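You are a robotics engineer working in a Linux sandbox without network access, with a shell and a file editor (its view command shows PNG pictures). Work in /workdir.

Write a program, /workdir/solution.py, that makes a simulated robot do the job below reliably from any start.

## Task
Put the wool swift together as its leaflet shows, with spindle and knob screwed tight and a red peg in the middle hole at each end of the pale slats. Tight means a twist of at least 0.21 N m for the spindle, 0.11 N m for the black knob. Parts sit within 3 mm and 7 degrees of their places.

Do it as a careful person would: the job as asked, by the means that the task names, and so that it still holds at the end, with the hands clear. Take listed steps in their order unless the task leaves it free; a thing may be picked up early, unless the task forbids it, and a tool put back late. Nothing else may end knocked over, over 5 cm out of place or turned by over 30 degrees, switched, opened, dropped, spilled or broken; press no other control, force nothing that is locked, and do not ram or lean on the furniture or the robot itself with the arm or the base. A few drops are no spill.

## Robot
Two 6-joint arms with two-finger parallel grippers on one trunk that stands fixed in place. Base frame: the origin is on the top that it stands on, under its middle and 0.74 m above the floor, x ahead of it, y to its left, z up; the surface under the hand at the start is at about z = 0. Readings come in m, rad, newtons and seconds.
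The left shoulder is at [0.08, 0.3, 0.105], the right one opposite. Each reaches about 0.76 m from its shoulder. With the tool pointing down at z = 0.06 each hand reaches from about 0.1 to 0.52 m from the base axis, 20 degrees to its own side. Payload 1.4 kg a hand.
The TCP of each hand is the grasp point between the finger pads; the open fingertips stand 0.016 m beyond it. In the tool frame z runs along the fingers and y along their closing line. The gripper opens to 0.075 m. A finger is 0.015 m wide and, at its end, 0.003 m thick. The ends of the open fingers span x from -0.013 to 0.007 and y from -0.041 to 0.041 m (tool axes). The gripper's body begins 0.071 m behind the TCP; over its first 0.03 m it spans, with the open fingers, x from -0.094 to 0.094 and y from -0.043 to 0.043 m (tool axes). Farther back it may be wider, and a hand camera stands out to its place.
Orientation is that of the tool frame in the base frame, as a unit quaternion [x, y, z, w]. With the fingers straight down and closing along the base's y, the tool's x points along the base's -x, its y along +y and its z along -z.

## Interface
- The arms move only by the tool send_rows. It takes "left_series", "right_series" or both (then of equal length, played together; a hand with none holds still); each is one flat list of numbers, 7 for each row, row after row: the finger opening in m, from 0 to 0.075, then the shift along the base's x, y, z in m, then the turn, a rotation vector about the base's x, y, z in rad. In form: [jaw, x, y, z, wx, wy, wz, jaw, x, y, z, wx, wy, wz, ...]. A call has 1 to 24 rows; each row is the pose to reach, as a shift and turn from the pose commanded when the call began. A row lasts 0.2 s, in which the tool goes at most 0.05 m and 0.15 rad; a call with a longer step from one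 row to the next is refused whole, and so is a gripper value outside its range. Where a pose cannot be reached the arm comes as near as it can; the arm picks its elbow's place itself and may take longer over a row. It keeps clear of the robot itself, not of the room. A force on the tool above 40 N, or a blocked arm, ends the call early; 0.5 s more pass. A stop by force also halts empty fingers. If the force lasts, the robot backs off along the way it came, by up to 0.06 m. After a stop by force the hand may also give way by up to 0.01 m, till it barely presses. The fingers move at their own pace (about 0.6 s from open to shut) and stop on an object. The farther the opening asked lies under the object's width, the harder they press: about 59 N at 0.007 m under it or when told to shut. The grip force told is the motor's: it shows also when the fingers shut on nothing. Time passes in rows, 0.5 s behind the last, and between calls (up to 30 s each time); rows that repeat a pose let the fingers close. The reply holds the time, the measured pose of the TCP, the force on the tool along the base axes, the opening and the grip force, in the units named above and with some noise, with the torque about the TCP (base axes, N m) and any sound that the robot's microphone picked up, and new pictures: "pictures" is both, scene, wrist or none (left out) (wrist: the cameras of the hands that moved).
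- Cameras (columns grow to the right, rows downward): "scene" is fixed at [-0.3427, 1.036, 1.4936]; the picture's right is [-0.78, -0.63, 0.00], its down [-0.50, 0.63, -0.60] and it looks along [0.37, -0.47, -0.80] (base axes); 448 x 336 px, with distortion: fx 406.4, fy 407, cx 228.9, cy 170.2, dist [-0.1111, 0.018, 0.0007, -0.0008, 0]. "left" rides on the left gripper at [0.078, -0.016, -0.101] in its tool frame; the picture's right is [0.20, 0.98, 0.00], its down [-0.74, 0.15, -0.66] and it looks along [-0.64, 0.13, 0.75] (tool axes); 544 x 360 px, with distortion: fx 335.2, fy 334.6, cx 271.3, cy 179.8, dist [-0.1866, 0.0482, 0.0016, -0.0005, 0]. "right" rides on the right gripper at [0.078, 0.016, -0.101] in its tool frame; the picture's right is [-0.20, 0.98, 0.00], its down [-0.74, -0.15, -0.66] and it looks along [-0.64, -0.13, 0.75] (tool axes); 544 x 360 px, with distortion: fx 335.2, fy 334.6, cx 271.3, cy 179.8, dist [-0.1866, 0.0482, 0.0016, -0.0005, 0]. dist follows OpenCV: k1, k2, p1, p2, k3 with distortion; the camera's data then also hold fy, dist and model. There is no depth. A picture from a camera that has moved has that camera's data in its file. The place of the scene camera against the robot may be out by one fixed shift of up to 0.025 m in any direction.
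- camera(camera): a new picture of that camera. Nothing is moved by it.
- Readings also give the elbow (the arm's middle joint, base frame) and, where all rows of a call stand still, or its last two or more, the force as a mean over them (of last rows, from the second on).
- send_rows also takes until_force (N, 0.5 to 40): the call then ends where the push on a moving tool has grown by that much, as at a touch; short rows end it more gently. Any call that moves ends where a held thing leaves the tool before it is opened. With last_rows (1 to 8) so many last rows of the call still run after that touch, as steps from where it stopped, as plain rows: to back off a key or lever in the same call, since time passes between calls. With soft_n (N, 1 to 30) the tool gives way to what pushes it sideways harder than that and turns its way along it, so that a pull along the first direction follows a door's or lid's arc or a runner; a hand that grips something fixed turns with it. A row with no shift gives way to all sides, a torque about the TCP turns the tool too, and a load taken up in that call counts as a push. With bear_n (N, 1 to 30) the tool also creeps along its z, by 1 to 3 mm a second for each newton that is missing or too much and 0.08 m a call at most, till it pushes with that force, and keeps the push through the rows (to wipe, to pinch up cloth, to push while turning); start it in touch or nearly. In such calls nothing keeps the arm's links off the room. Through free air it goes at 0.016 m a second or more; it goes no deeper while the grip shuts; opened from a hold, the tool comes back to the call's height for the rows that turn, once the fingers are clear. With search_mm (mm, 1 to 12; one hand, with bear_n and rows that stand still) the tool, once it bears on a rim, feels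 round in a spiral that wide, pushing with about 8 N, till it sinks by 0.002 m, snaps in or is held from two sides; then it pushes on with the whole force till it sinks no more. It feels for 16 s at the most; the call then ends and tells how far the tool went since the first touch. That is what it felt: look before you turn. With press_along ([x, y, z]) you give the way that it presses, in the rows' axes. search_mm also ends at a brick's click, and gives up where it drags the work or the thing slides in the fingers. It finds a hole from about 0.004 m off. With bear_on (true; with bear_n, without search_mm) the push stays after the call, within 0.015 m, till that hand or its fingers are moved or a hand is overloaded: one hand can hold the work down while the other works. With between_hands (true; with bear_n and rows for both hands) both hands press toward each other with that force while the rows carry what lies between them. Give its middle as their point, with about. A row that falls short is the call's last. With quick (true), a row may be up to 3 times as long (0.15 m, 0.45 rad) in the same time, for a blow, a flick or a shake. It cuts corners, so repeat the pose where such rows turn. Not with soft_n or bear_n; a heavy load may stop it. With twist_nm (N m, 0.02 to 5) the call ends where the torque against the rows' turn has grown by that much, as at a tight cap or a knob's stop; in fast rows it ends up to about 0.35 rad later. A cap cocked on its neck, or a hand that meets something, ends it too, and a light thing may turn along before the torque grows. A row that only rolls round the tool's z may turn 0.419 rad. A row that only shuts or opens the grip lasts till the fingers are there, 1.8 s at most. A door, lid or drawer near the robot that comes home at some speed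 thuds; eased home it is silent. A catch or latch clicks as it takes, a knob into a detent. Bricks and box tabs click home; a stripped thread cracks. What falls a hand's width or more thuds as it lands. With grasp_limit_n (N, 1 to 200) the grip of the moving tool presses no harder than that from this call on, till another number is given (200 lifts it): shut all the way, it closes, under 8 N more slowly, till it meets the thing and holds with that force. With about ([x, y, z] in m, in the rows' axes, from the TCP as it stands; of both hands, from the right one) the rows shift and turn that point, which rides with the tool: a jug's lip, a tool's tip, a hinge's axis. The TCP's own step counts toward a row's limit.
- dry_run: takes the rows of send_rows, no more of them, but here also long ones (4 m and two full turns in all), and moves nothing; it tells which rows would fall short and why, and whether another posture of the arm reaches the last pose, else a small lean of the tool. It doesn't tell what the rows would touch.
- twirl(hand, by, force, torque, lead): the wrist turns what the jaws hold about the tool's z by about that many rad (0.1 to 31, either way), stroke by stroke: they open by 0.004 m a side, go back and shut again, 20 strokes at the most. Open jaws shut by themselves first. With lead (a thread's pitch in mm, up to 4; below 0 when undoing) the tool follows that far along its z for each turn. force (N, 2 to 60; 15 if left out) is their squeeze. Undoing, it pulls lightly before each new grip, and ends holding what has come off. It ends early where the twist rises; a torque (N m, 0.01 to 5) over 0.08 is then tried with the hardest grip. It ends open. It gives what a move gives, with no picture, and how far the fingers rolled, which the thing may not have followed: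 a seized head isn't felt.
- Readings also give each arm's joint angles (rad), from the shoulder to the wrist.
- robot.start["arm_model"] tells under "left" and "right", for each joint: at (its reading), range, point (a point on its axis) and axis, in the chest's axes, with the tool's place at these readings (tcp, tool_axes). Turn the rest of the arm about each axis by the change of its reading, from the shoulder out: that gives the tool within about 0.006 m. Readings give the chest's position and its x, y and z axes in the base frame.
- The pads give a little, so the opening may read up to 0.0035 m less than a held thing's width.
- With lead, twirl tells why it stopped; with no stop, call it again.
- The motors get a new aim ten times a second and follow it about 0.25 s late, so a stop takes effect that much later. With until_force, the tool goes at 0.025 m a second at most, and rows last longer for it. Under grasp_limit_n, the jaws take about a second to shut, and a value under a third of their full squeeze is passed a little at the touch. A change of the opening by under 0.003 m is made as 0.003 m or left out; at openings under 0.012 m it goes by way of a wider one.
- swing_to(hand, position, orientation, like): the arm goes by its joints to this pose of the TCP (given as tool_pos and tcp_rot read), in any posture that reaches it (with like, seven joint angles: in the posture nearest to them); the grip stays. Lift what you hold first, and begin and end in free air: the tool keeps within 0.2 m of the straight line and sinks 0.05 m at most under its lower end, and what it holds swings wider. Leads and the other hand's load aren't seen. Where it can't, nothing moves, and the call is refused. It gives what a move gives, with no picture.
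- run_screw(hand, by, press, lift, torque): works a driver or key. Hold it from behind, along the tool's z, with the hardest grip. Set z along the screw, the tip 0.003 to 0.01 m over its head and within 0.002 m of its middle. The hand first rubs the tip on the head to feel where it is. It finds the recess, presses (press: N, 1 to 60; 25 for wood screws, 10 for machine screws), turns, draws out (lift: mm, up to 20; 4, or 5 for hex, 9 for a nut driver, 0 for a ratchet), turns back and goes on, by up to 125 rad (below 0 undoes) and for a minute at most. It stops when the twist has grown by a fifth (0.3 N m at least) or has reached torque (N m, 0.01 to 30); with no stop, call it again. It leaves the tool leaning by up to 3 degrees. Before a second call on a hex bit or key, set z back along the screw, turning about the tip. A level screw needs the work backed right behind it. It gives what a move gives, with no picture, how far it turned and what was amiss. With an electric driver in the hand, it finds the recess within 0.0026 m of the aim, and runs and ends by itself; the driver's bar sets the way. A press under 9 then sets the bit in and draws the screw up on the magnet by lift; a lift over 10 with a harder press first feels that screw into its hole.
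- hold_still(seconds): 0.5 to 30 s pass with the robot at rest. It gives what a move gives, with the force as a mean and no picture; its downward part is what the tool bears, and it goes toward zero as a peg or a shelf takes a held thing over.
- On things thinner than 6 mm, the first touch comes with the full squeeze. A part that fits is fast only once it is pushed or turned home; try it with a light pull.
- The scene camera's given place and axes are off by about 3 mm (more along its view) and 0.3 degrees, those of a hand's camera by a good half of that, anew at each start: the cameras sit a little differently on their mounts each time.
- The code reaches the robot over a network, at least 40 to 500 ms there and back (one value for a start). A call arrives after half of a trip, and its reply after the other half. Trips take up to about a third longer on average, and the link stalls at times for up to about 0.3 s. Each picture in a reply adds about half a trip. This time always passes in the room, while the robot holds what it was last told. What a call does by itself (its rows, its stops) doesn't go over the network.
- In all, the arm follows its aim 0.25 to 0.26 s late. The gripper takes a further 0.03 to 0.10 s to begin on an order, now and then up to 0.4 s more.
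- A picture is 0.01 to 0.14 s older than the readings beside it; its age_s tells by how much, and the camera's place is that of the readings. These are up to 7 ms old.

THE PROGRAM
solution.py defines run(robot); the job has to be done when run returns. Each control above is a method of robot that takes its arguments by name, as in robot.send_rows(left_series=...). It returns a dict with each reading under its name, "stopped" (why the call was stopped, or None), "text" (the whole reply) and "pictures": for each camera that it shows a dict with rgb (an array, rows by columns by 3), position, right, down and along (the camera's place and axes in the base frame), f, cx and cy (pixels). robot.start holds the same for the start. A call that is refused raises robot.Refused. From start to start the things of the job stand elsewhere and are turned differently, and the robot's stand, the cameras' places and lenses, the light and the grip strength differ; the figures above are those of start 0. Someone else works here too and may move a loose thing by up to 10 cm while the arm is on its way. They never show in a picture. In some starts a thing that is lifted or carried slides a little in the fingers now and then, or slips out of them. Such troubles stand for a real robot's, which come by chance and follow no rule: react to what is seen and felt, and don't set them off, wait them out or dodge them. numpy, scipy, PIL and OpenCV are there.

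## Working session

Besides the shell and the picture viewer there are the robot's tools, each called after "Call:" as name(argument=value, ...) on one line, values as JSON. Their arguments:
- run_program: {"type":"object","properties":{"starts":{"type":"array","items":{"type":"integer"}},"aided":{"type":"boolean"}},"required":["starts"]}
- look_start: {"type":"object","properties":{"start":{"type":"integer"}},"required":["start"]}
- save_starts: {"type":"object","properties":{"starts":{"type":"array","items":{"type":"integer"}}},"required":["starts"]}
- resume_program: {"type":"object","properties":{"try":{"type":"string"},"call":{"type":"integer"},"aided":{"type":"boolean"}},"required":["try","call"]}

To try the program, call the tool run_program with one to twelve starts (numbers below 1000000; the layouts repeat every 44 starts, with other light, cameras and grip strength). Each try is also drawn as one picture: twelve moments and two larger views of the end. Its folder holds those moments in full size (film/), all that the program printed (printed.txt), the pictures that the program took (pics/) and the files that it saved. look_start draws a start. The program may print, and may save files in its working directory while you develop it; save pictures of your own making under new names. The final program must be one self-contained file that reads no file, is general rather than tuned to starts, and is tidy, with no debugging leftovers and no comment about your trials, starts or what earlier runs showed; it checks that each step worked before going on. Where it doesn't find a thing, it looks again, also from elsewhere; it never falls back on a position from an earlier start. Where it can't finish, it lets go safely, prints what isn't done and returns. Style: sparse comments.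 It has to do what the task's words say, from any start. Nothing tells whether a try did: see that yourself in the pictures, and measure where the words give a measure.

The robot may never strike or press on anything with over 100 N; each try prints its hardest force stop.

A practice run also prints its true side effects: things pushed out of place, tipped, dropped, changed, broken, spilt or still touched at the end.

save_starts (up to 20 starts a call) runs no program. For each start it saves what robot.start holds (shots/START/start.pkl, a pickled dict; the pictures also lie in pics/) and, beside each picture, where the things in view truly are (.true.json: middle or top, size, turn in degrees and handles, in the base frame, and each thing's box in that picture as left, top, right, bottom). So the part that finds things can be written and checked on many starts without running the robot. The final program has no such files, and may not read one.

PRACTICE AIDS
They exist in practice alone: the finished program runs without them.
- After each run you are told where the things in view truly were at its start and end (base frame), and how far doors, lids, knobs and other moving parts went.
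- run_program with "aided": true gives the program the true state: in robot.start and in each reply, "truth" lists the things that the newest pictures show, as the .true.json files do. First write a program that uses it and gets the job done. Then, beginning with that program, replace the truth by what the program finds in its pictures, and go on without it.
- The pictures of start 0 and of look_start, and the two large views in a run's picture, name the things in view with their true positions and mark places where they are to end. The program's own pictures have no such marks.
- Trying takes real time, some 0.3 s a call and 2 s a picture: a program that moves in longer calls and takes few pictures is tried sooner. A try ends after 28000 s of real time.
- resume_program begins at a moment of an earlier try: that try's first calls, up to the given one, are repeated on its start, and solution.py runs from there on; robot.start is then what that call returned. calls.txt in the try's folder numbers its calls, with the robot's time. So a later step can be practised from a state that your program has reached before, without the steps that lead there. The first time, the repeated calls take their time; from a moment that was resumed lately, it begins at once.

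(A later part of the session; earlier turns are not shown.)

```bash
cd /workdir; ls; ls src dev tmp bak; wc -l src/*; ps aux | grep python | head
```

```text
__pycache__
bak
dbg
dev
mk.py
pics
runs
shots
solution.py
src
start0
tmp
vw
bak:
src01
src02
src03
src04
src05
src06
src07
src08
src09

dev:
__pycache__
base0.py
core.py
final.py
full.py
g1.py
g3.py
harness.py
tools.py
vis0.py
x1.py
x2.py
x3.py
x4.py
x5.py
xlib.py

src:
01_math.py
02_kin.py
03_shapes.py
04_vision.py
05_world.py
06_find.py
07_plan.py
07z_site.py
08_motion.py
09_skills.py
10_task.py

tmp:
a.png
a1.py
a2.py
a3.py
all.txt
b.png
ba.py
blk21.pkl
blk32.pkl
blk5.pkl
blk8.pkl
c1.py
c2.py
c202.png
c207.png
c211.png
c3.py
cal1.py
ck.py
cov.py
crop.py
cs.py
d1.py
d17.py
d2.py
d47.py
d62.py
dims.py
dr.py
e.py
e1.py
e10.py
e11.py
e12.py
e13.py
e14.py
e15.py
e16.py
e17.py
e18.py
e2.py
e3.py
e4.py
e5.py
e6.py
e7.py
e8.py
e9.py
ed.py
errmod.py
f1.py
f1.txt
f2.py
f2.txt
f3.py
fall.py
g2.py
g4.py
g5.py
g6.py
h1.txt
h2.txt
held.py
k1.py
k2.py
kin0.py
lay.py
m1.txt
m2.txt
mock.py
mont.py
ms.py
o1
o1.txt
o2.txt
o3.txt
old
oor.py
p1.pkl
p1.py
p2.pkl
par
pe.py
ph.py
ph2.py
ph3.py
ph4.py
ph5.py
ph6.py
poses.pkl
prof
prof.py
prof2.py
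q1.py
q2.py
q3.py
q4.py
q5.py
q6.py
q7.py
q8.py
r1.py
r2.py
reach.py
s1.py
s2.py
s3.py
s4.py
s5.py
s6.py
sc.py
site0.png
site22.png
st.py
stiff.py
sv.py
sv2.py
sv3.py
sv4.py
sv_base.txt
t1.py
t10.py
t11.py
t12.py
t2.py
t3.py
t4.py
t5.py
t6.py
t7.py
t8.py
t9.py
tw.py
unused.py
v1.py
   116 src/01_math.py
    78 src/02_kin.py
   236 src/03_shapes.py
   230 src/04_vision.py
   361 src/05_world.py
   226 src/06_find.py
   279 src/07_plan.py
   246 src/07z_site.py
   137 src/08_motion.py
   444 src/09_skills.py
   335 src/10_task.py
  2688 total
agent     8161  0.0  0.0   4320  2672 ?        S    21:47   0:00 grep python
```

```bash
cd /workdir; cat src/10_task.py
```

```text
# ---------------------------------------------------------------- the job

MISHAPS = (Trouble, np.linalg.LinAlgError)


def seated(body, seat):
    """Whether a part lies in its seat, as far as the cameras have seen; pegs rock with their slats."""
    if body.lost or body.parent is not seat.anchor:
        return False
    offset = inv(seat.local) @ body.local
    allowed = np.array([4, 4, 6] if body.shape is PEG else [2.5, 2.5, 2.5]) * MM
    return norm(offset[:3, 3] / allowed) < 1 and offset[2, 2] > np.cos(5 * DEG)


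class Builder(Fitter):
    """Follows the leaflet, trying each step anew from whatever state a mishap has left."""

    def __init__(self, robot):
        super().__init__(robot)
        self.site, self.tried, self.sought = None, [], []

    def persist(self, step, *arguments):
        self.tried = []
        for attempt in range(TRIES):
            try:
                if attempt:
                    self.free_hands(attempt % 3 == 0)
                self.find_strays(attempt in (3, 6))
                return step(*arguments)
            except MISHAPS as mishap:
                last = mishap
                self.note("TROUBLE", mishap)
                print("Trying again: %s." % mishap)
        raise last

    def free_hands(self, wholly):
        """Takes the hands out from among things; wholly, they also put down what they hold."""
        world = self.world
        self.driver.call("hold_still", seconds=0.5)
        world.jostle()
        for arm in world.arms:
            if arm.load and not self.gripping(arm):
                arm.load.attach(None)
                self.sought.append(arm.load)
                arm.load.known, arm.load = False, None
            if not arm.load and not arm.jaw:
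                self.driver.jaws(arm, max(arm.gap + 0.015, arm.hold.parting))
        for arm in sorted(world.arms, key=lambda arm: bool(arm.load)):
            self.withdraw(arm)
            if world.other(arm).load:
                self.park(arm)
        if wholly:
            with contextlib.suppress(Blocked):
                self.set_aside()

    def find_strays(self, thorough):
        """Looks for parts that have been dropped or moved, as they may now lie in the way."""
        world = self.world
        while self.sought:
            self.locate(self.sought.pop())
        for body in leaflet_order(world):
            if body.known and body.parent is None:
                if thorough and not body.missed:
                    with contextlib.suppress(Trouble):
                        self.confirm(body)
                if body.missed and not world.cross.seat:
                    self.set_aside()
                if body.missed and not any(arm.load for arm in world.arms):
                    self.note("stray", body.name)
                    self.locate(body)

    def set_aside(self, but=None):
        """Puts what the hands hold down on a free place."""
        for arm in self.world.arms:
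            if arm.load not in (None, but):
                self.park(self.world.other(arm))
                ways = (stopover(self.world, arm.load, self.site, height)[1] for height in (0, 0.003, 0.008))
                hold = next(filter(None, ways), None)
                if hold is None:
                    raise Blocked("there is no place to put the %s down" % arm.load.name)
                arm.hold = arm.hold._replace(place=hold.place, parting=hold.parting)
                self.put(arm, hold.place @ inv(hold.grasp.tool))

    def move(self, body, hold):
        self.pick(body, hold)
        self.put(hold.arm, hold.place @ inv(hold.grasp.tool))

    def fetch(self, body, seat):
        """Gets a part into a hand that can take it to its seat or the site, by way of other places if need be."""
        def worth(hold):
            return hold.cost + sum(1.5 for arm, tool in self.tried
                                   if arm is hold.arm and np.allclose(tool, hold.grasp.tool))

        world = self.world
        self.set_aside(body)
        for _ in range(9):
            if body.lost:
                self.locate(body)
            places = seatings(world, body, seat.anchor.T @ seat.local if seat else self.site, seat)
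            way = min(holds(world, body, takings(world, body), places), key=worth, default=None)
            if body.held and way:
                way.arm.hold = way.arm.hold._replace(place=way.place, parting=way.parting)
                return way.arm
            if body.held:
                self.set_aside()
                continue
            direct = worth(way) if way else np.inf
            cost, detour = stopover(world, body, self.site) if direct > RELAY else (np.inf, None)
            self.note("fetch", body.name, direct, cost)
            if cost + 2 < direct:
                self.move(body, detour)
            elif way:
                self.note("hold", way.arm.name, way.grasp.tool[:3, 3] * 1000, np.arctan2(way.grasp.tool[0, 2], -way.grasp.tool[2, 2]), way.gap)
                self.tried.append((way.arm, way.grasp.tool))
                self.pick(body, way)
            else:
                self.sought.append(body)
                break
        raise Trouble("the %s cannot be taken to its place" % body.name)

    def clear_site(self, margin):
        """Moves loose parts out of the way of the swift."""
        world, site = self.world, np.array([(*self.site[:2, 3], heading(self.site))])
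        crowd = [body for body, crowded in in_the_way(world, site, margin).items() if crowded[0]]
        crowd += [slat for slat in (world.lower, world.upper) if slat.known and not world.cross.seat
                  and clearance(spokes(site, np.pi / 2, 0.28) + Z * 0.008, slat.shape.placed(slat.T)).min() < 0.019]
        for body in crowd:
            if not any(arm.load for arm in world.arms):
                if body.lost:
                    self.locate(body)
                hold = stopover(world, body, self.site)[1]
                if hold:
                    self.move(body, hold)

    def lay_base(self):
        world, base = self.world, self.world.base
        self.set_aside()
        if base.lost:
            self.locate(base)
        self.site = choose_site(world)
        self.note("site", self.site[:2, 3] * 1000, heading(self.site) / DEG)
        self.clear_site(0.042)
        if norm(self.site - base.T) > 0.05:
            self.put(self.fetch(base, None), self.site)
        if base.lost:
            raise Trouble("the base slat is not where it was put")
        self.site = base.T

    def regain_base(self):
        """Finds the base slat if it has been moved; while it is bare, its site is then chosen anew."""
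        world, base, cross, sights = self.world, self.world.base, self.world.cross, []
        for _ in range(3):
            if base.known and base.missed and not base.held:
                sight, _ = self.inspect(base.T[:3, 3], 0.36, world.bodies(), sights)
                sights += [sight] * (sight is not None)
        covered = cross.parent is base or not cross.held and clearance(
            apply(base.T, BASE.balls[:, :3]), CROSS.placed(cross.T), BASE.balls[:, 3]).min() < 0
        if base.held or not covered and (base.lost or displaced(base.T, self.site)):
            self.lay_base()
        elif base.lost:
            self.locate(base)
        self.site = base.T

    def install(self, body, seat):
        """Takes a part from wherever it is into its seat, and checks that it stays there."""
        thread = THREADS.get(body.shape)
        self.regain_base()
        if body.lost:
            self.locate(body)
        offset = (body.local - seat.local)[:3, 3]
        started = thread and body.parent is seat.anchor and norm(offset[:2]) < 0.002 and offset[2] < seat.depth
        if not started and not seated(body, seat):
            self.clear_site(0.028)
            self.insert(self.fetch(body, seat), seat, thread)
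        if thread:
            self.screw(body, seat)
            self.confirm(body)
        self.note("placed", body.name, (body.local - seat.local)[:3, 3] * 1000, np.arccos(min(body.local[2, 2], 1)) / DEG, heading(body.local) / DEG)
        if not seated(body, seat):
            raise Trouble("the %s does not sit right" % body.name)
        if len(body.shape.flanks):
            body.reset(seat.anchor, seat.local, seat.play)
        body.seat = seat._replace(local=min(spins(body.shape, seat.local), key=lambda T: norm(T - body.local)))
        self.done(body.name)

    def insert(self, arm, seat, thread):
        """Carries the held part to its seat, fits it and lets it go."""
        world, body, anchor = self.world, arm.load, seat.anchor.T
        if world.base.missed or displaced(world.base.T, self.site):
            raise Trouble("the base slat is not where it was")
        turned = seat._replace(local=inv(anchor) @ self.carry(arm, anchor @ seat.local, seat.depth + HOVER))
        self.mate(arm, turned, thread.length if thread else 0)
        if thread and arm.T[2, 2] < -0.85:
            self.park(world.other(arm))
            self.start_thread(arm, pose(apply(seat.anchor.T, seat.local[:3, 3])))
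        self.let_go(arm)
        released = inv(seat.anchor.T) @ body.T
        height = np.clip((released - seat.local)[2, 3], 0, thread.length) if thread else 0
        body.reset(seat.anchor, pose(seat.local[:3, 3] + Z * height, turn(Z * heading(released))),
                   spread(np.array([0.6, 0.6, 3 if body.shape is PEG else 1.5]), 1))
        world.jostle()
        self.confirm(body, self.back_off(arm))

    def confirm(self, body, seen=()):
        """Looks from other sides till a part has been seen where it should be; returns what was seen last."""
        sights = []
        for _ in range(3):
            if body not in seen:
                sight, seen = self.inspect(body.shape.middle(body.T), 0.24, [body], sights)
                sights += [sight] * (sight is not None)
        if body not in seen:
            body.missed = True
            raise Trouble("the %s is not to be seen in its place" % body.name)
        return seen

    def stack(self, index):
        world = self.world
        if not world.discs[0].known and world.discs[1].known:
            world.discs.reverse()
        self.install(*list(leaflet_order(world).items())[index])

    def add_peg(self):
        """Fills the hole that is hardest to reach, with a stray peg if there is one."""
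        world = self.world
        loose = [peg for peg in world.pegs if not peg.seat]
        if world.lower.missed:
            self.confirm(world.lower)
        if len(loose) < 4 and abs(self.skew()) > 15 * DEG and not any(peg.held for peg in loose):
            self.square_up()
        for peg in loose:
            if peg.lost:
                self.locate(peg)
        loose = [peg for peg in loose if peg.held] or [peg for peg in loose if peg.parent is not world.block] or loose
        picks, options = {peg: takings(world, peg) for peg in loose}, []
        for seat in list(leaflet_order(world).values())[-4:]:
            T = seat.anchor.T @ seat.local
            filling = next((peg for peg in world.pegs if not peg.held and norm((peg.T - T)[:3, 3]) < 0.012), None)
            if filling is None:
                places = seatings(world, loose[0], T, seat)
                costs = [cheapest(holds(world, peg, picks[peg], places)) + 5 * peg.T[0, 3] for peg in loose]
                easiest = min(cost.min() for cost, _, _ in places)
                rank = min(costs) + 10 * T[0, 3] if np.isfinite(min(costs)) else -easiest
                options.append((rank, loose[np.argmin(costs)], seat))
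            elif not filling.seat and not any(peg.held for peg in loose):
                return self.install(filling, seat)
        self.install(*max(options, key=lambda option: option[0])[1:])

    def skew(self):
        return wrap(heading(self.world.lower.local) - np.pi / 4, np.pi / 2)

    def square_up(self):
        """Swings the pale slats, by a peg, to lie midway between the dark ones."""
        world = self.world
        for _ in range(6):
            self.confirm(world.lower)
            self.note("square", self.skew() / DEG)
            if abs(self.skew()) < 3 * DEG:
                return
            angle = -np.clip(self.skew(), -0.35, 0.35)
            angles = np.linspace(0, angle, 3 + int(abs(angle) / 0.035))
            self.drag(world.lower, [peg for peg in world.pegs if peg.seat], about(world.spindle.T, angles))
        raise Trouble("the pale slats do not lie midway between the dark ones")

    def keep_clear(self):
        """Slides the swift off the robot's own feet, should it have crept up to them."""
        world = self.world
        for _ in range(3):
            shift = way_clear(world)
            if shift.any():
                self.note("slide", shift * 1000, world.base.T[:2, 3] * 1000)
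                with contextlib.suppress(Blocked):
                    self.drag(world.base, [world.knob if world.knob.seat else world.spindle],
                              [pose(shift * share) for share in np.linspace(0, 1, 8)])

    def review(self):
        """Looks the pegs over; one that has left its hole counts as not done."""
        seen = {}
        self.world.jostle()
        for peg in self.world.pegs:
            with contextlib.suppress(Trouble):
                seen.update(self.confirm(peg, seen))
            if not seated(peg, peg.seat):
                peg.seat = None
        return all(peg.seat for peg in self.world.pegs)

    def done(self, what):
        print("Done: %s." % what)

    def build(self):
        world = self.world
        self.survey()
        self.persist(self.lay_base)
        self.done(world.base.name)
        for index in range(7):
            self.persist(self.stack, index)
            if index in (1, 6):
                self.persist(self.keep_clear)
        for _ in range(3):
            while not all(peg.seat for peg in world.pegs):
                self.persist(self.add_peg)
            self.persist(self.keep_clear)
            self.persist(self.square_up)
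            if self.review():
                return
        raise Trouble("the pegs do not stay in their holes")

    def retire(self):
        """Leaves the hands empty and clear; what finds no free place is lowered onto what is under it."""
        for _ in range(3):
            with contextlib.suppress(*MISHAPS):
                self.free_hands(True)
                break
        for arm in self.world.arms:
            if arm.load:
                with contextlib.suppress(*MISHAPS):
                    height = lowest(arm.T[None], self.driver.balls(arm))[0]
                    self.driver.line(arm, raised(arm.T, -height), until_force=15)
                arm.load.attach(None)
                self.let_go(arm)
        for arm in self.world.arms * 2:
            with contextlib.suppress(*MISHAPS):
                self.withdraw(arm)
                self.park(arm)


def run(robot):
    builder = Builder(robot)
    try:
        builder.build()
        print("The wool swift is put together.")
    except MISHAPS as mishap:
        undone = [body.name for body in leaflet_order(builder.world) if not body.seat]
        print("Giving up: %s. Not done: %s." % (mishap, ", ".join(undone) or "setting the pale slats square"))
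    finally:
        builder.retire()
```

```bash
cd /workdir; cat src/07z_site.py; cat tmp/mock.py; cat dev/harness.py dev/full.py
```

```text
# ---------------------------------------------------------------- where the swift is built

# A part's place on its anchor; the height above it where the two meet; how closely to aim there,
# in mm and degrees of heading; and its play once it is in.
Seat = namedtuple("Seat", "anchor local depth aim play")
# The height above its seat where a screwed part first rests, where to grip it, and the torque to read.
Thread = namedtuple("Thread", "length grip torque")
THREADS = {SPINDLE: Thread(0.005, 0.041, 0.42), KNOB: Thread(0.008, 0.027, 0.25)}
LEAD = 0.00125 / (2 * np.pi)
BEARING = 15
RELAY = 5
TRIES = 9


def leaflet_order(world):
    """The parts that go onto the base slat, each with its seat."""
    def seat(anchor, x, z, yaw, depth, aim, play):
        return Seat(anchor, flat(x * MM, 0, yaw * DEG, z * MM), depth * MM, aim,
                    np.r_[0.35 * MM, 0.35 * MM, 0.25 * MM, np.array(play) * DEG])

    holes = [seat(slat, x, 2, 0, 16, (0.6, 8), (1, 1, 0)) for slat in (world.lower, world.upper) for x in (122, -122)]
    return {world.cross: seat(world.base, 0, 0, 90, 9, (0.4, 0.6), (0.1, 0.1, 0.9)),
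            world.spindle: seat(world.base, 0, 3, 0, 15, (0.6, 8), (0.3, 0.3, 0)),
            world.discs[0]: seat(world.spindle, 0, 41, 0, 47, (0.7, 8), (0.3, 0.3, 0)),
            world.lower: seat(world.spindle, 0, 50, 45, 38, (0.7, 2), (1.5, 1.5, 6)),
            world.upper: seat(world.lower, 0, 0, 90, 29, (0.7, 1), (0.4, 0.4, 0.9)),
            world.discs[1]: seat(world.spindle, 0, 68, 0, 20, (0.7, 8), (0.7, 0.7, 0)),
            world.knob: seat(world.spindle, 0, 78, 0, 10, (0.6, 8), (0.3, 0.3, 0)),
            **dict(zip(world.pegs, holes))}


def laid_out(world, site):
    """The poses of all parts of a swift whose base slat lies at the site."""
    poses = {world.base: site}
    for body, seat in leaflet_order(world).items():
        poses[body] = poses[seat.anchor] @ seat.local
    return poses


def seatings(world, body, T, seat, gone=(), ghost=()):
    """The ratings for fitting a part; the knob has to be held from above for its first turn."""
    places = ratings(world, body, T, HOVER + (seat.depth if seat else HOVER), gone, ghost)
    for costs, tools, _ in places:
        costs[(tools[:, 2, 2] > -0.9) & (body.shape is KNOB)] = np.inf
    return places


def distance_map(space, z):
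    """A function from places to how far the nearest obstacle is at some height."""
    distances = space.distance(TABLE[::2, ::2] + Z * z, space.boxes + GUARDED.placed())
    return lambda P: ndimage.map_coordinates(distances, np.moveaxis((P - TABLE[0, 0])[..., :2] / (2 * CELL), -1, 0),
                                             order=1, mode="nearest")


def spokes(sites, yaw, length):
    """Points along a slat, for many sites given as x, y and heading."""
    along = np.c_[np.cos(sites[:, 2] + yaw), np.sin(sites[:, 2] + yaw), np.zeros(len(sites))]
    return (sites * (1, 1, 0))[:, None] + np.linspace(-1, 1, 17)[:, None] * (length / 2 - 0.01) * along[:, None]


def in_the_way(world, sites, margin=0.042):
    """For each small part on the table, whether it lies too near a swift at each of the sites."""
    dark = np.hstack([spokes(sites, yaw, 0.28) for yaw in (0, np.pi / 2)])
    both = np.hstack([dark] + [spokes(sites, yaw * np.pi / 4, 0.34) for yaw in (1, 3)])
    small = {world.spindle: dark, world.discs[0]: dark, world.discs[1]: both, world.knob: both}
    return {body: clearance(points * (1, 1, 0) + Z * 0.008, body.shape.placed(body.T), 0, 0.05).min(1) < margin
            for body, points in small.items() if body.known and body.parent is None}


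def skeleton(sites):
    """Points along all four slats of a swift at each of the sites."""
    return np.hstack([spokes(sites, k * np.pi / 4, length) + Z * z
                      for k, (length, z) in enumerate([(0.28, 0.009), (0.34, 0.062)] * 2)])


def off_feet(sites):
    """How far a swift at each of the sites keeps from the robot's own feet and stand."""
    return clearance(skeleton(sites), GUARDED.placed() + STAND.placed(), 0.02, 0.05).min(1)


def rough_costs(world, sites):
    """A first rating of many sites, by the room round them and their distance from the arms."""
    crowded = in_the_way(world, sites)
    costs = RELAY * sum(crowded.values(), ramp(off_feet(sites), 0.028, 0.01))
    for gone, z, yaws, length in (([], 0.009, [0], 0.28), ([world.cross], 0.009, [2], 0.28),
                                  ([world.cross, world.lower, world.upper], 0.062, [1, 3], 0.34)):
        space = Space(world, world.arms[0], [world.base, *crowded, *gone], parked=True)
        distance = distance_map(space, z)
        room = np.min([distance(spokes(sites, yaw * np.pi / 4, length)).min(1) for yaw in yaws], 0) - 0.02
        costs += np.where(room < -0.002, np.inf, 4 * ramp(room, 0.035, 0.006) ** 2 + 40 * ramp(room, 0.006, -0.002))
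    near, far = np.sort([norm(sites[:, :2] - foot(side)[:2], axis=1) for side in SIDES.values()], 0)
    return costs + 40 * np.maximum(abs(near - 0.265) - 0.04, 0) + 10 * np.maximum(far - 0.38, 0)


def appraise(world, site, limit):
    """What it costs to build the swift at a site, step by step; it gives up beyond the limit."""
    poses, order, gone, ghost, total = laid_out(world, site), leaflet_order(world), [], [], 0
    for body, T in poses.items():
        if body in order or norm(T - body.T) > 0.001:
            places = seatings(world, body, T, order.get(body), gone, ghost)
            cost = 2 * RELAY + min(rating[0].min() for rating in places)
            if body is world.pegs[0]:
                peg_picks = [ratings(world, peg, peg.T, LIFT, gone, ghost) for peg in world.pegs if peg.known]
            if body.shape is PEG:
                cost = min([cost] + [cheapest(holds(world, body, picks, places)) for picks in peg_picks])
            elif body.known:
                cost = min(cost, cheapest(holds(world, body, ratings(world, body, body.T, LIFT, gone, ghost), places)))
            total += min(cost, 50)
        ghost, gone = ghost + body.shape.placed(T), gone + [body] * (body.shape is not PEG)
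        if body.shape in THREADS:
            thread = THREADS[body.shape]
            sweeps = [stroke(Space(world, arm, gone, ghost, True), T[:3, 3] + Z * (thread.grip + thread.length))
                      for arm in world.arms]
            total += 12 / (max(first - last for first, last in sweeps) + 0.2) - 3.6
        if total > limit:
            break
    return total


def choose_site(world):
    """The best place for the base slat; the discs are put in the order that suits it."""
    grid = itertools.product(np.arange(0.16, 0.42, 0.0125), np.arange(-0.4, 0.5, 0.0125), np.arange(24) * np.pi / 24)
    sites = np.array(list(grid))
    sites = sites[np.argsort(np.hstack([rough_costs(world, some) for some in np.array_split(sites, 6)]))[:4000]]
    finer = np.repeat(sites[:100], 30, 0) + world.rng.uniform(-1, 1, (3000, 3)) * (0.007, 0.007, 0.07)
    sites, costs = np.vstack([(*world.base.T[:2, 3], heading(world.base.T)), sites, finer]), []
    for _ in world.discs:
        costs.append(rough_costs(world, sites))
        world.discs.reverse()
    discs, swapped, costs = world.discs, np.argmin(costs, 0), np.min(costs, 0)
    best, left = (np.inf, world.base.T, discs), costs.copy()
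    for _ in range(24):
        i = np.argmin(left)
        if left[i] + 8 >= best[0]:
            break
        world.discs = discs[::-1] if swapped[i] else discs
        cost = costs[i] + appraise(world, flat(*sites[i]), best[0] - costs[i])
        world.trace.append((sites[i], costs[i], cost))  # dev
        best = min(best, (cost, flat(*sites[i]), world.discs), key=lambda entry: entry[0])
        apart = norm(sites[:, :2] - sites[i, :2], axis=1) / 0.05 + abs(wrap(sites[:, 2] - sites[i, 2], np.pi)) / 0.6
        left += 6 * ramp(apart, 1.5, 0.5)
    world.discs = best[2]
    return best[1]


def takings(world, body):
    """The ratings for taking a part from where it is; a held one has only the grasp that it is in."""
    if not body.held:
        return ratings(world, body, body.T, clearing(world, body))
    used = np.r_[np.zeros(len(grasps(body.shape)), bool), True]
    return [(np.where(used & (arm is body.parent), 0, np.inf), used, used) for arm in world.arms]


def free_spots(world, shape, release, maps, rated):
    """Places all over the table for a part to be let go at, and a first cost: by room, and by the arms' reach."""
    upright = len(shape.flanks) and abs(release[2, 2]) > 0.99
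    spots = np.array([flat(*spot) for spot in itertools.product(
        np.arange(0.1, 0.5, 0.02), np.arange(-0.56, 0.6, 0.02), np.arange(1 if upright else 12) * np.pi / 6)])
    balls = shape.balls[::max(len(shape.balls) // 10, 1)]
    P = np.array([apply(spot @ release, balls[:, :3]) for spot in spots])
    room = (np.min([distance(P) for distance in maps], 0) - balls[:, 3]).min(1)
    costs = np.where(room < 0.014, np.inf, 3 * ramp(room, 0.045, 0.014))
    awkward = [25 * np.maximum(abs(norm(spots[:, :2, 3] - foot(arm.side)[:2], axis=1) - 0.31) - 0.09, 0)
               for arm in world.arms]
    for rating in rated:
        costs += np.min([min(cost.min(), 9) + extra for (cost, _, _), extra in zip(rating, awkward)], 0)
    return spots, costs


def stopover(world, body, site, height=0.0):
    """A free place on the table from which a part can go on to its seat: the cost, and the way to just over it."""
    poses, order, shape = laid_out(world, site), leaflet_order(world), body.shape
    parts = [part for part in poses if part.shape is not PEG or part is body]
    earlier = [part for part in parts[:parts.index(body)] if not part.seat]
    ghost = [box for part in earlier for box in part.shape.placed(poses[part])]
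    picks = takings(world, body)
    places = seatings(world, body, poses[body], order.get(body), earlier, ghost)
    space = Space(world, world.arms[0], [body], [box for part in parts for box in part.shape.placed(poses[part])], True)
    maps, options = [distance_map(space, z) for z in (0.008, 0.06)], []
    toppled = body.T[2, 2] < 0.9 < shape.rests[0][2, 2]
    releases = shape.rests + shape.tips if toppled or shape is PEG else shape.rests[:1]
    for release in sorted(releases, key=lambda release: -shape.settled(release)[2, 2]):
        rest, goals = shape.settled(release), places
        if toppled and rest[2, 2] < body.T[2, 2] - 0.3:
            break
        spots, costs = free_spots(world, shape, release, maps, (picks, places))
        costs += 6 * any(release is tip for tip in shape.tips)
        costs += 4 * sum(norm((spots - end)[:, :2, 3], axis=1) for end in (body.T, poses[body]))
        costs -= 4 * norm((body.T - poses[body])[:2, 3])
        wanted = 15 if len(shape.flanks) and abs(release[2, 2]) > 0.99 else 40
        for i in np.argsort(costs + world.rng.uniform(0, 1.5, len(spots)))[:5 * wanted]:
            if np.isinf(costs[i]) or not wanted:
                break
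            puts = ratings(world, body, raised(spots[i] @ release, height))
            ways = holds(world, body, picks, puts)
            if ways or toppled:
                regrasps = ratings(world, body, spots[i] @ rest, LIFT, earlier, ghost)
                onward = cheapest(holds(world, body, regrasps, goals))
                cost = min(onward, 70 - 10 * rest[2, 2]) + costs[i] / 2
                options += [(way.cost + cost, way) for way in ways[:1]]
                wanted -= bool(ways)
                if toppled:
                    # Such a place serves in turn as a goal for the ways of lying that are worse.
                    places = [(np.minimum(place[0], put[0] + onward + RELAY), *place[1:])
                              for place, put in zip(places, puts)]
    return min(options, key=lambda option: option[0], default=(np.inf, None))


def open_seats(world, shape):
    """The seats that a part of this shape could be in by now."""
    return [seat for part, seat in leaflet_order(world).items()
            if part.shape is shape and (seat.anchor.seat or seat.anchor is world.base)]


def clearing(world, body):
    """How far a part has to be lifted to come free."""
    offsets = [((inv(seat.anchor.T @ seat.local) @ body.T)[:3, 3], seat.depth)
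               for seat in open_seats(world, body.shape)]
    return max([LIFT] + [depth + HOVER - offset[2] for offset, depth in offsets
                         if norm(offset[:2]) < 0.005 and offset[2] > -0.005])


def way_clear(world):
    """The short way that takes the swift off the robot's feet, and not into other things; none if it is clear."""
    shifts = np.vstack([np.zeros(3)] + [AROUND * size for size in (0.006, 0.012, 0.02, 0.03)])
    sites = shifts + (*world.base.T[:2, 3], heading(world.base.T))
    space = Space(world, world.arms[0], [body for body in world.bodies() if body.root() is world.base], parked=True)
    own, other = off_feet(sites), space.distance(skeleton(sites), space.boxes, 0.02).min(1)
    costs = norm([np.maximum(0.02 - own, 0), np.maximum(0.012 - other, 0), 0.2 * norm(shifts, axis=1)], axis=0)
    return shifts[np.argmin(costs) if own[0] < 0.006 else 0]


def handle(world, grips, moves):
    """The best hold on one of some fitted parts for taking it through some moves, that part and its shifts."""
    ways = []
    for body in grips:
        shifts = np.array([pose((move @ body.T - body.T)[:3, 3]) for move in moves])
        rated = ratings(world, body, body.T, 0)
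        for hold in holds(world, body, rated, rated):
            q = hold.arm.solve(shifts @ hold.pick)
            space = Space(world, hold.arm, [world.lower, world.upper, body], parked=True)
            if hold.arm.leeway(q).min() > 0.08 and space.room(q, hand_balls(hold.arm.side, hold.gap)).min() > 0.003:
                ways.append((hold, body, shifts))
    if not ways:
        raise Blocked("neither hand can move the swift by its %s" % grips[0].name)
    return min(ways, key=lambda way: way[0].cost)
from tw import *
import core,traceback
VERB=os.environ.get('V')
class MD(Driver):
    def __init__(s,w):
        s.world=w; s.rows=0; s.low=9
        for a in w.arms: a.jaw=0.075; a.gap=0.075; a.force=a.torque=[0,0,1]
    def call(s,*a,**k): pass
    def follow(s,paths,touching=False,push=0,**k):
        for a,p in paths.items():
            s.rows+=len(p)+5; a.q=np.array(p[-1])-a.bend(np.array(p[-1]))
            if a.jaw: a.gap=a.jaw
            a.shift(0)
    def jaws(s,a,o):
        a.jaw=o; a.gap=o or (0.031 if s.screwing else a.hold.grasp.width)
class MB(Builder):
    def __init__(s,w):
        s.world=w; s.driver=MD(w); s.site=None; s.tried=[]; s.sought=[]; s.log=[]; s.pics=0; s.driver.screwing=False
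    def note(s,*a):
        if VERB and a[0] not in ('seen','sink','settle','align','entry','  turned','tighten','grip','stroke'): print('  ',*a)
        if a[0]=='TROUBLE': s.log.append('T:'+str(a[1]))
    def done(s,w): s.tried=[]
    def survey(s): pass
    def look(s,a): s.pics+=1; return {b:1 for b in s.world.bodies()}
    def move(s,b,h): s.log.append("relay "+b.name); super().move(b,h)
    def check_grasp(s,*a): pass
    def sink(s,a,tool,left): s.driver.line(a,tool(0)); return True
    def locate(s,b):
        s.log.append("locate "+b.name); b.missed=False
    def watch(s,a,*r,**k):
        x=super().watch(a,*r,**k)
        if x is None: o=s.world.other(a); s.log.append('noview '+(o.load.name+'@'+o.name[0]+str((r[0][:2]*1000).round().astype(int).tolist()) if o.load else '-'))
        return x
    def screw(s,b,seat):
        s.driver.screwing=(b,seat); s.n=0
        try: super().screw(b,seat)
        finally: s.driver.screwing=False; s.log.append(f'{s.n}strokes')
    def twist_on(s,a,axis,span,*r):
        b,seat=s.driver.screwing; left=(b.local-seat.local)[2,3]/LEAD; s.n+=1
        s.wind(a,about(axis,[-max(min(left,span),0.01)],LEAD)@a.T,0)
        return left<span
def fill(w):
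    rng=np.random.default_rng(1)
    for b in [w.spindle,*w.discs,w.knob]:
        while not b.known:
            T=flat(rng.uniform(0.1,0.45),rng.uniform(-0.35,0.1),rng.uniform(0,6))@b.shape.rests[0]
            sp=Space(w,w.arms[0])
            if sp.distance(apply(T,b.shape.balls[:,:3]),sp.boxes).min()>0.03: b.reset(None,T,spread(1,1))
def restore(path):
    SH={k:v for k,v in vars(core).items() if isinstance(v,Shape)}
    class U(pickle.Unpickler):
        def persistent_load(s,p): return {'shape':SH,'class':vars(core),'robot':{'':None},'none':{'':None}}[p[0]][p[1]]
    return U(open(path,'rb')).load()[1]
_route=Space.route
def route(sp,goal,balls,rng):
    try: return _route(sp,goal,balls,rng)
    except Blocked:
        if os.environ.get('B'):
            a=sp.arm; e=np.array([a.posture,goal]); T=a.stand@forward(a.side,e)
            print('BLOCKED',a.name,a.load and a.load.name,T[:,:3,3]*1000,T[:,2,:3],'room',sp.room(e,balls)*1000,sp.room(e,balls,False)*1000,e,a.leeway(e))
            pickle.dump((sp,goal,balls),open('tmp/blk%s.pkl'%os.environ['B'],'wb')); raise SystemExit
        raise
Space.route=route
if __name__=='__main__':
    import io,contextlib
    for s in sys.argv[1:]:
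        if s.isdigit(): w=truth_world(int(s)); fill(w)
        else:
            w=restore(s).world
            for a in w.arms: a.q=rest_posture(a); a.shift(0)
        j=MB(w); t=time.time()
        try:
            with contextlib.redirect_stdout(sys.stdout if VERB or os.environ.get("B") else io.StringIO()): j.build(); j.retire()
            r='ok'
        except Trouble as e: r='FAIL '+str(e)
        except Exception: r=traceback.format_exc()[-250:]
        L=[f'{k}x{len(list(g))}' if False else k for k,g in itertools.groupby(j.log)]
        print(s,r,f'{time.time()-t:.0f}s rows {j.driver.rows} pics {j.pics}',L,flush=True)
import gzip, pickle, time, os, traceback, sys
np.set_printoptions(precision=2, suppress=True, linewidth=170)
class Logged:
    def __init__(s, robot, n=0):
        s.robot, s.start, s.Refused, s.n = robot, robot.start, robot.Refused, n
        s.log = [('start', {}, s.strip(robot.start))]; s.f = open('dbg.txt', 'w', buffering=1); s.t = robot.start.get('time_s', 0)
    def strip(s, r): return {k: ({c: {a: b for a, b in p.items() if a != 'rgb'} for c, p in v.items()} if k == 'pictures' else v) for k, v in r.items()}
    def __getattr__(s, name):
        def call(**k):
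            r = getattr(s.robot, name)(**k); s.n += 1; s.log.append((name, k, s.strip(r))); s.t = r.get('time_s', s.t)
            extra = [l for l in r.get('text', '').split('\n') if l and not l.startswith(('left_', 'right_', 'chest', 'time_s', 'left joints allow', 'right joints allow', 'truth', 'picture', 'head pan'))]
            if name != 'camera' and (extra or r['stopped']): s.say('  <', name, r['stopped'], ' | '.join(extra)[:500])
            return r
        return call
    def say(s, *a): print(f'{s.n:3d} {s.t:5.0f}', *[round(x, 4) if isinstance(x, float) else x for x in a], file=s.f)
R = None
Scout.note = lambda self, *a: R.say(*a)
def _done(self, what):
    self.tried = []; R.say('DONE', what); where(self); checkpoint(self, str(R.n))
Builder.done = _done
_observe = World.observe
def observe(self, view, but=()):
    seen = _observe(self, view, but); observe.n += 1
    R.say(f'v{observe.n}', view.arm.name[0], ' '.join(f"{'' if b in seen else '!'}{'M' if hasattr(f,'moved') else ''}{b.name[:3]}:{f.count},{f.support:.2f},{f.tint:.1f},{f.surprise:.0f}" for b, f in view.fits.items() if f and (b not in seen and f.count > 40 or f.surprise > 15 or hasattr(f,'moved') or f.support < 0.75 and f.count > 40) and b.name != 'leaflet'))
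    im = cv2.resize((255 * (np.clip(view.image, 0, 255) / 255) ** 0.8).astype(np.uint8)[..., ::-1].copy(), None, fx=2, fy=2, interpolation=cv2.INTER_CUBIC)
    for f in view.fits.values():
        if f:
            for u, w in zip(f.u, f.hits): cv2.circle(im, tuple(np.round(((u + .5) * 2 - .5) * 8).astype(int)), 7, (0, 255, 0) if w > .5 else (0, 0, 255), -1, cv2.LINE_AA, 3)
    cv2.imwrite(f'v{observe.n:03d}.jpg', im, [cv2.IMWRITE_JPEG_QUALITY, 85])
    R.fits.append((R.n, view.arm.name, view.T, view.arm.q.copy(), view.arm.play.copy(), view.arm.T, [(b.name, b in seen, f.T, f.information) for b, f in view.fits.items() if f]))
    return seen
observe.n = 0
World.observe = observe
_look = Driver.look
def dlook(self, arm):
    view = _look(self, arm); w = self.world
    keep = w.clutter, w.heights; w.clutter = w.heights = None
    class P(pickle.Pickler):
        def persistent_id(s, o): return plain(o)
    pic = dict(R.log[-1][2]['pictures'][arm.name], rgb=cv2.imencode('.jpg', view.rgb, [cv2.IMWRITE_JPEG_QUALITY, 98, cv2.IMWRITE_JPEG_SAMPLING_FACTOR, cv2.IMWRITE_JPEG_SAMPLING_FACTOR_444])[1])
    reply, w.reply = w.reply, None
    with gzip.open(f'w{R.n:04d}.gz', 'wb', 1) as f: P(f).dump((arm.name, pic, w))
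    w.clutter, w.heights = keep; w.reply = reply
    return view
Driver.look = dlook
SHAPES = {k: v for k, v in globals().items() if isinstance(v, Shape)}
def plain(o):
    if isinstance(o, Shape): return ('shape', next(k for k, v in SHAPES.items() if v is o))
    if o is R: return ('robot', '')
    if isinstance(o, (View, Sighting)): return ('none', '')
    if isinstance(o, type) and o.__name__ in globals() and globals()[o.__name__] is o and o.__module__ == Shape.__module__: return ('class', o.__name__)
def checkpoint(job, tag):
    class P(pickle.Pickler):
        def persistent_id(s, o): return plain(o)
    with open(f'ck_{tag}.pkl', 'wb') as f: P(f).dump((R.n, job))
    R.say('CHECKPOINT', tag, R.n)
def restore(path):
    class U(pickle.Unpickler):
        def persistent_load(s, p): return {'shape': SHAPES, 'class': globals(), 'robot': {'': R}, 'none': {'': None}}[p[0]][p[1]]
    n, job = U(open(path, 'rb')).load()
    if R: R.n = n
    return job
def where(job):
    R.say(' '.join(f"{b.name[:3]}{(b.T[:3, 3] * 1000).round().astype(int).tolist()}" for b in job.world.bodies() if not b.seat).replace(', ', ','))
final_run = run
def run(robot):
    global R
    R = Logged(robot); R.fits = []; t0 = time.time()
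    try: main(R)
    except Exception:
        R.say(" | ".join(f"{f.name}:{f.lineno}" for f in traceback.extract_tb(sys.exc_info()[2])), traceback.format_exc().splitlines()[-1]); print(traceback.format_exc().splitlines()[-1][:200])
    finally:
        pickle.dump(R.log, open('log.pkl', 'wb')); pickle.dump(R.fits, open('fits.pkl', 'wb'))
        R.say('real', round(time.time() - t0), 'cpu', round(time.process_time()))
_survey = Scout.survey
def survey(self):
    _survey(self); self.done('survey')
Scout.survey = survey
def main(robot):
    final_run(robot)
```

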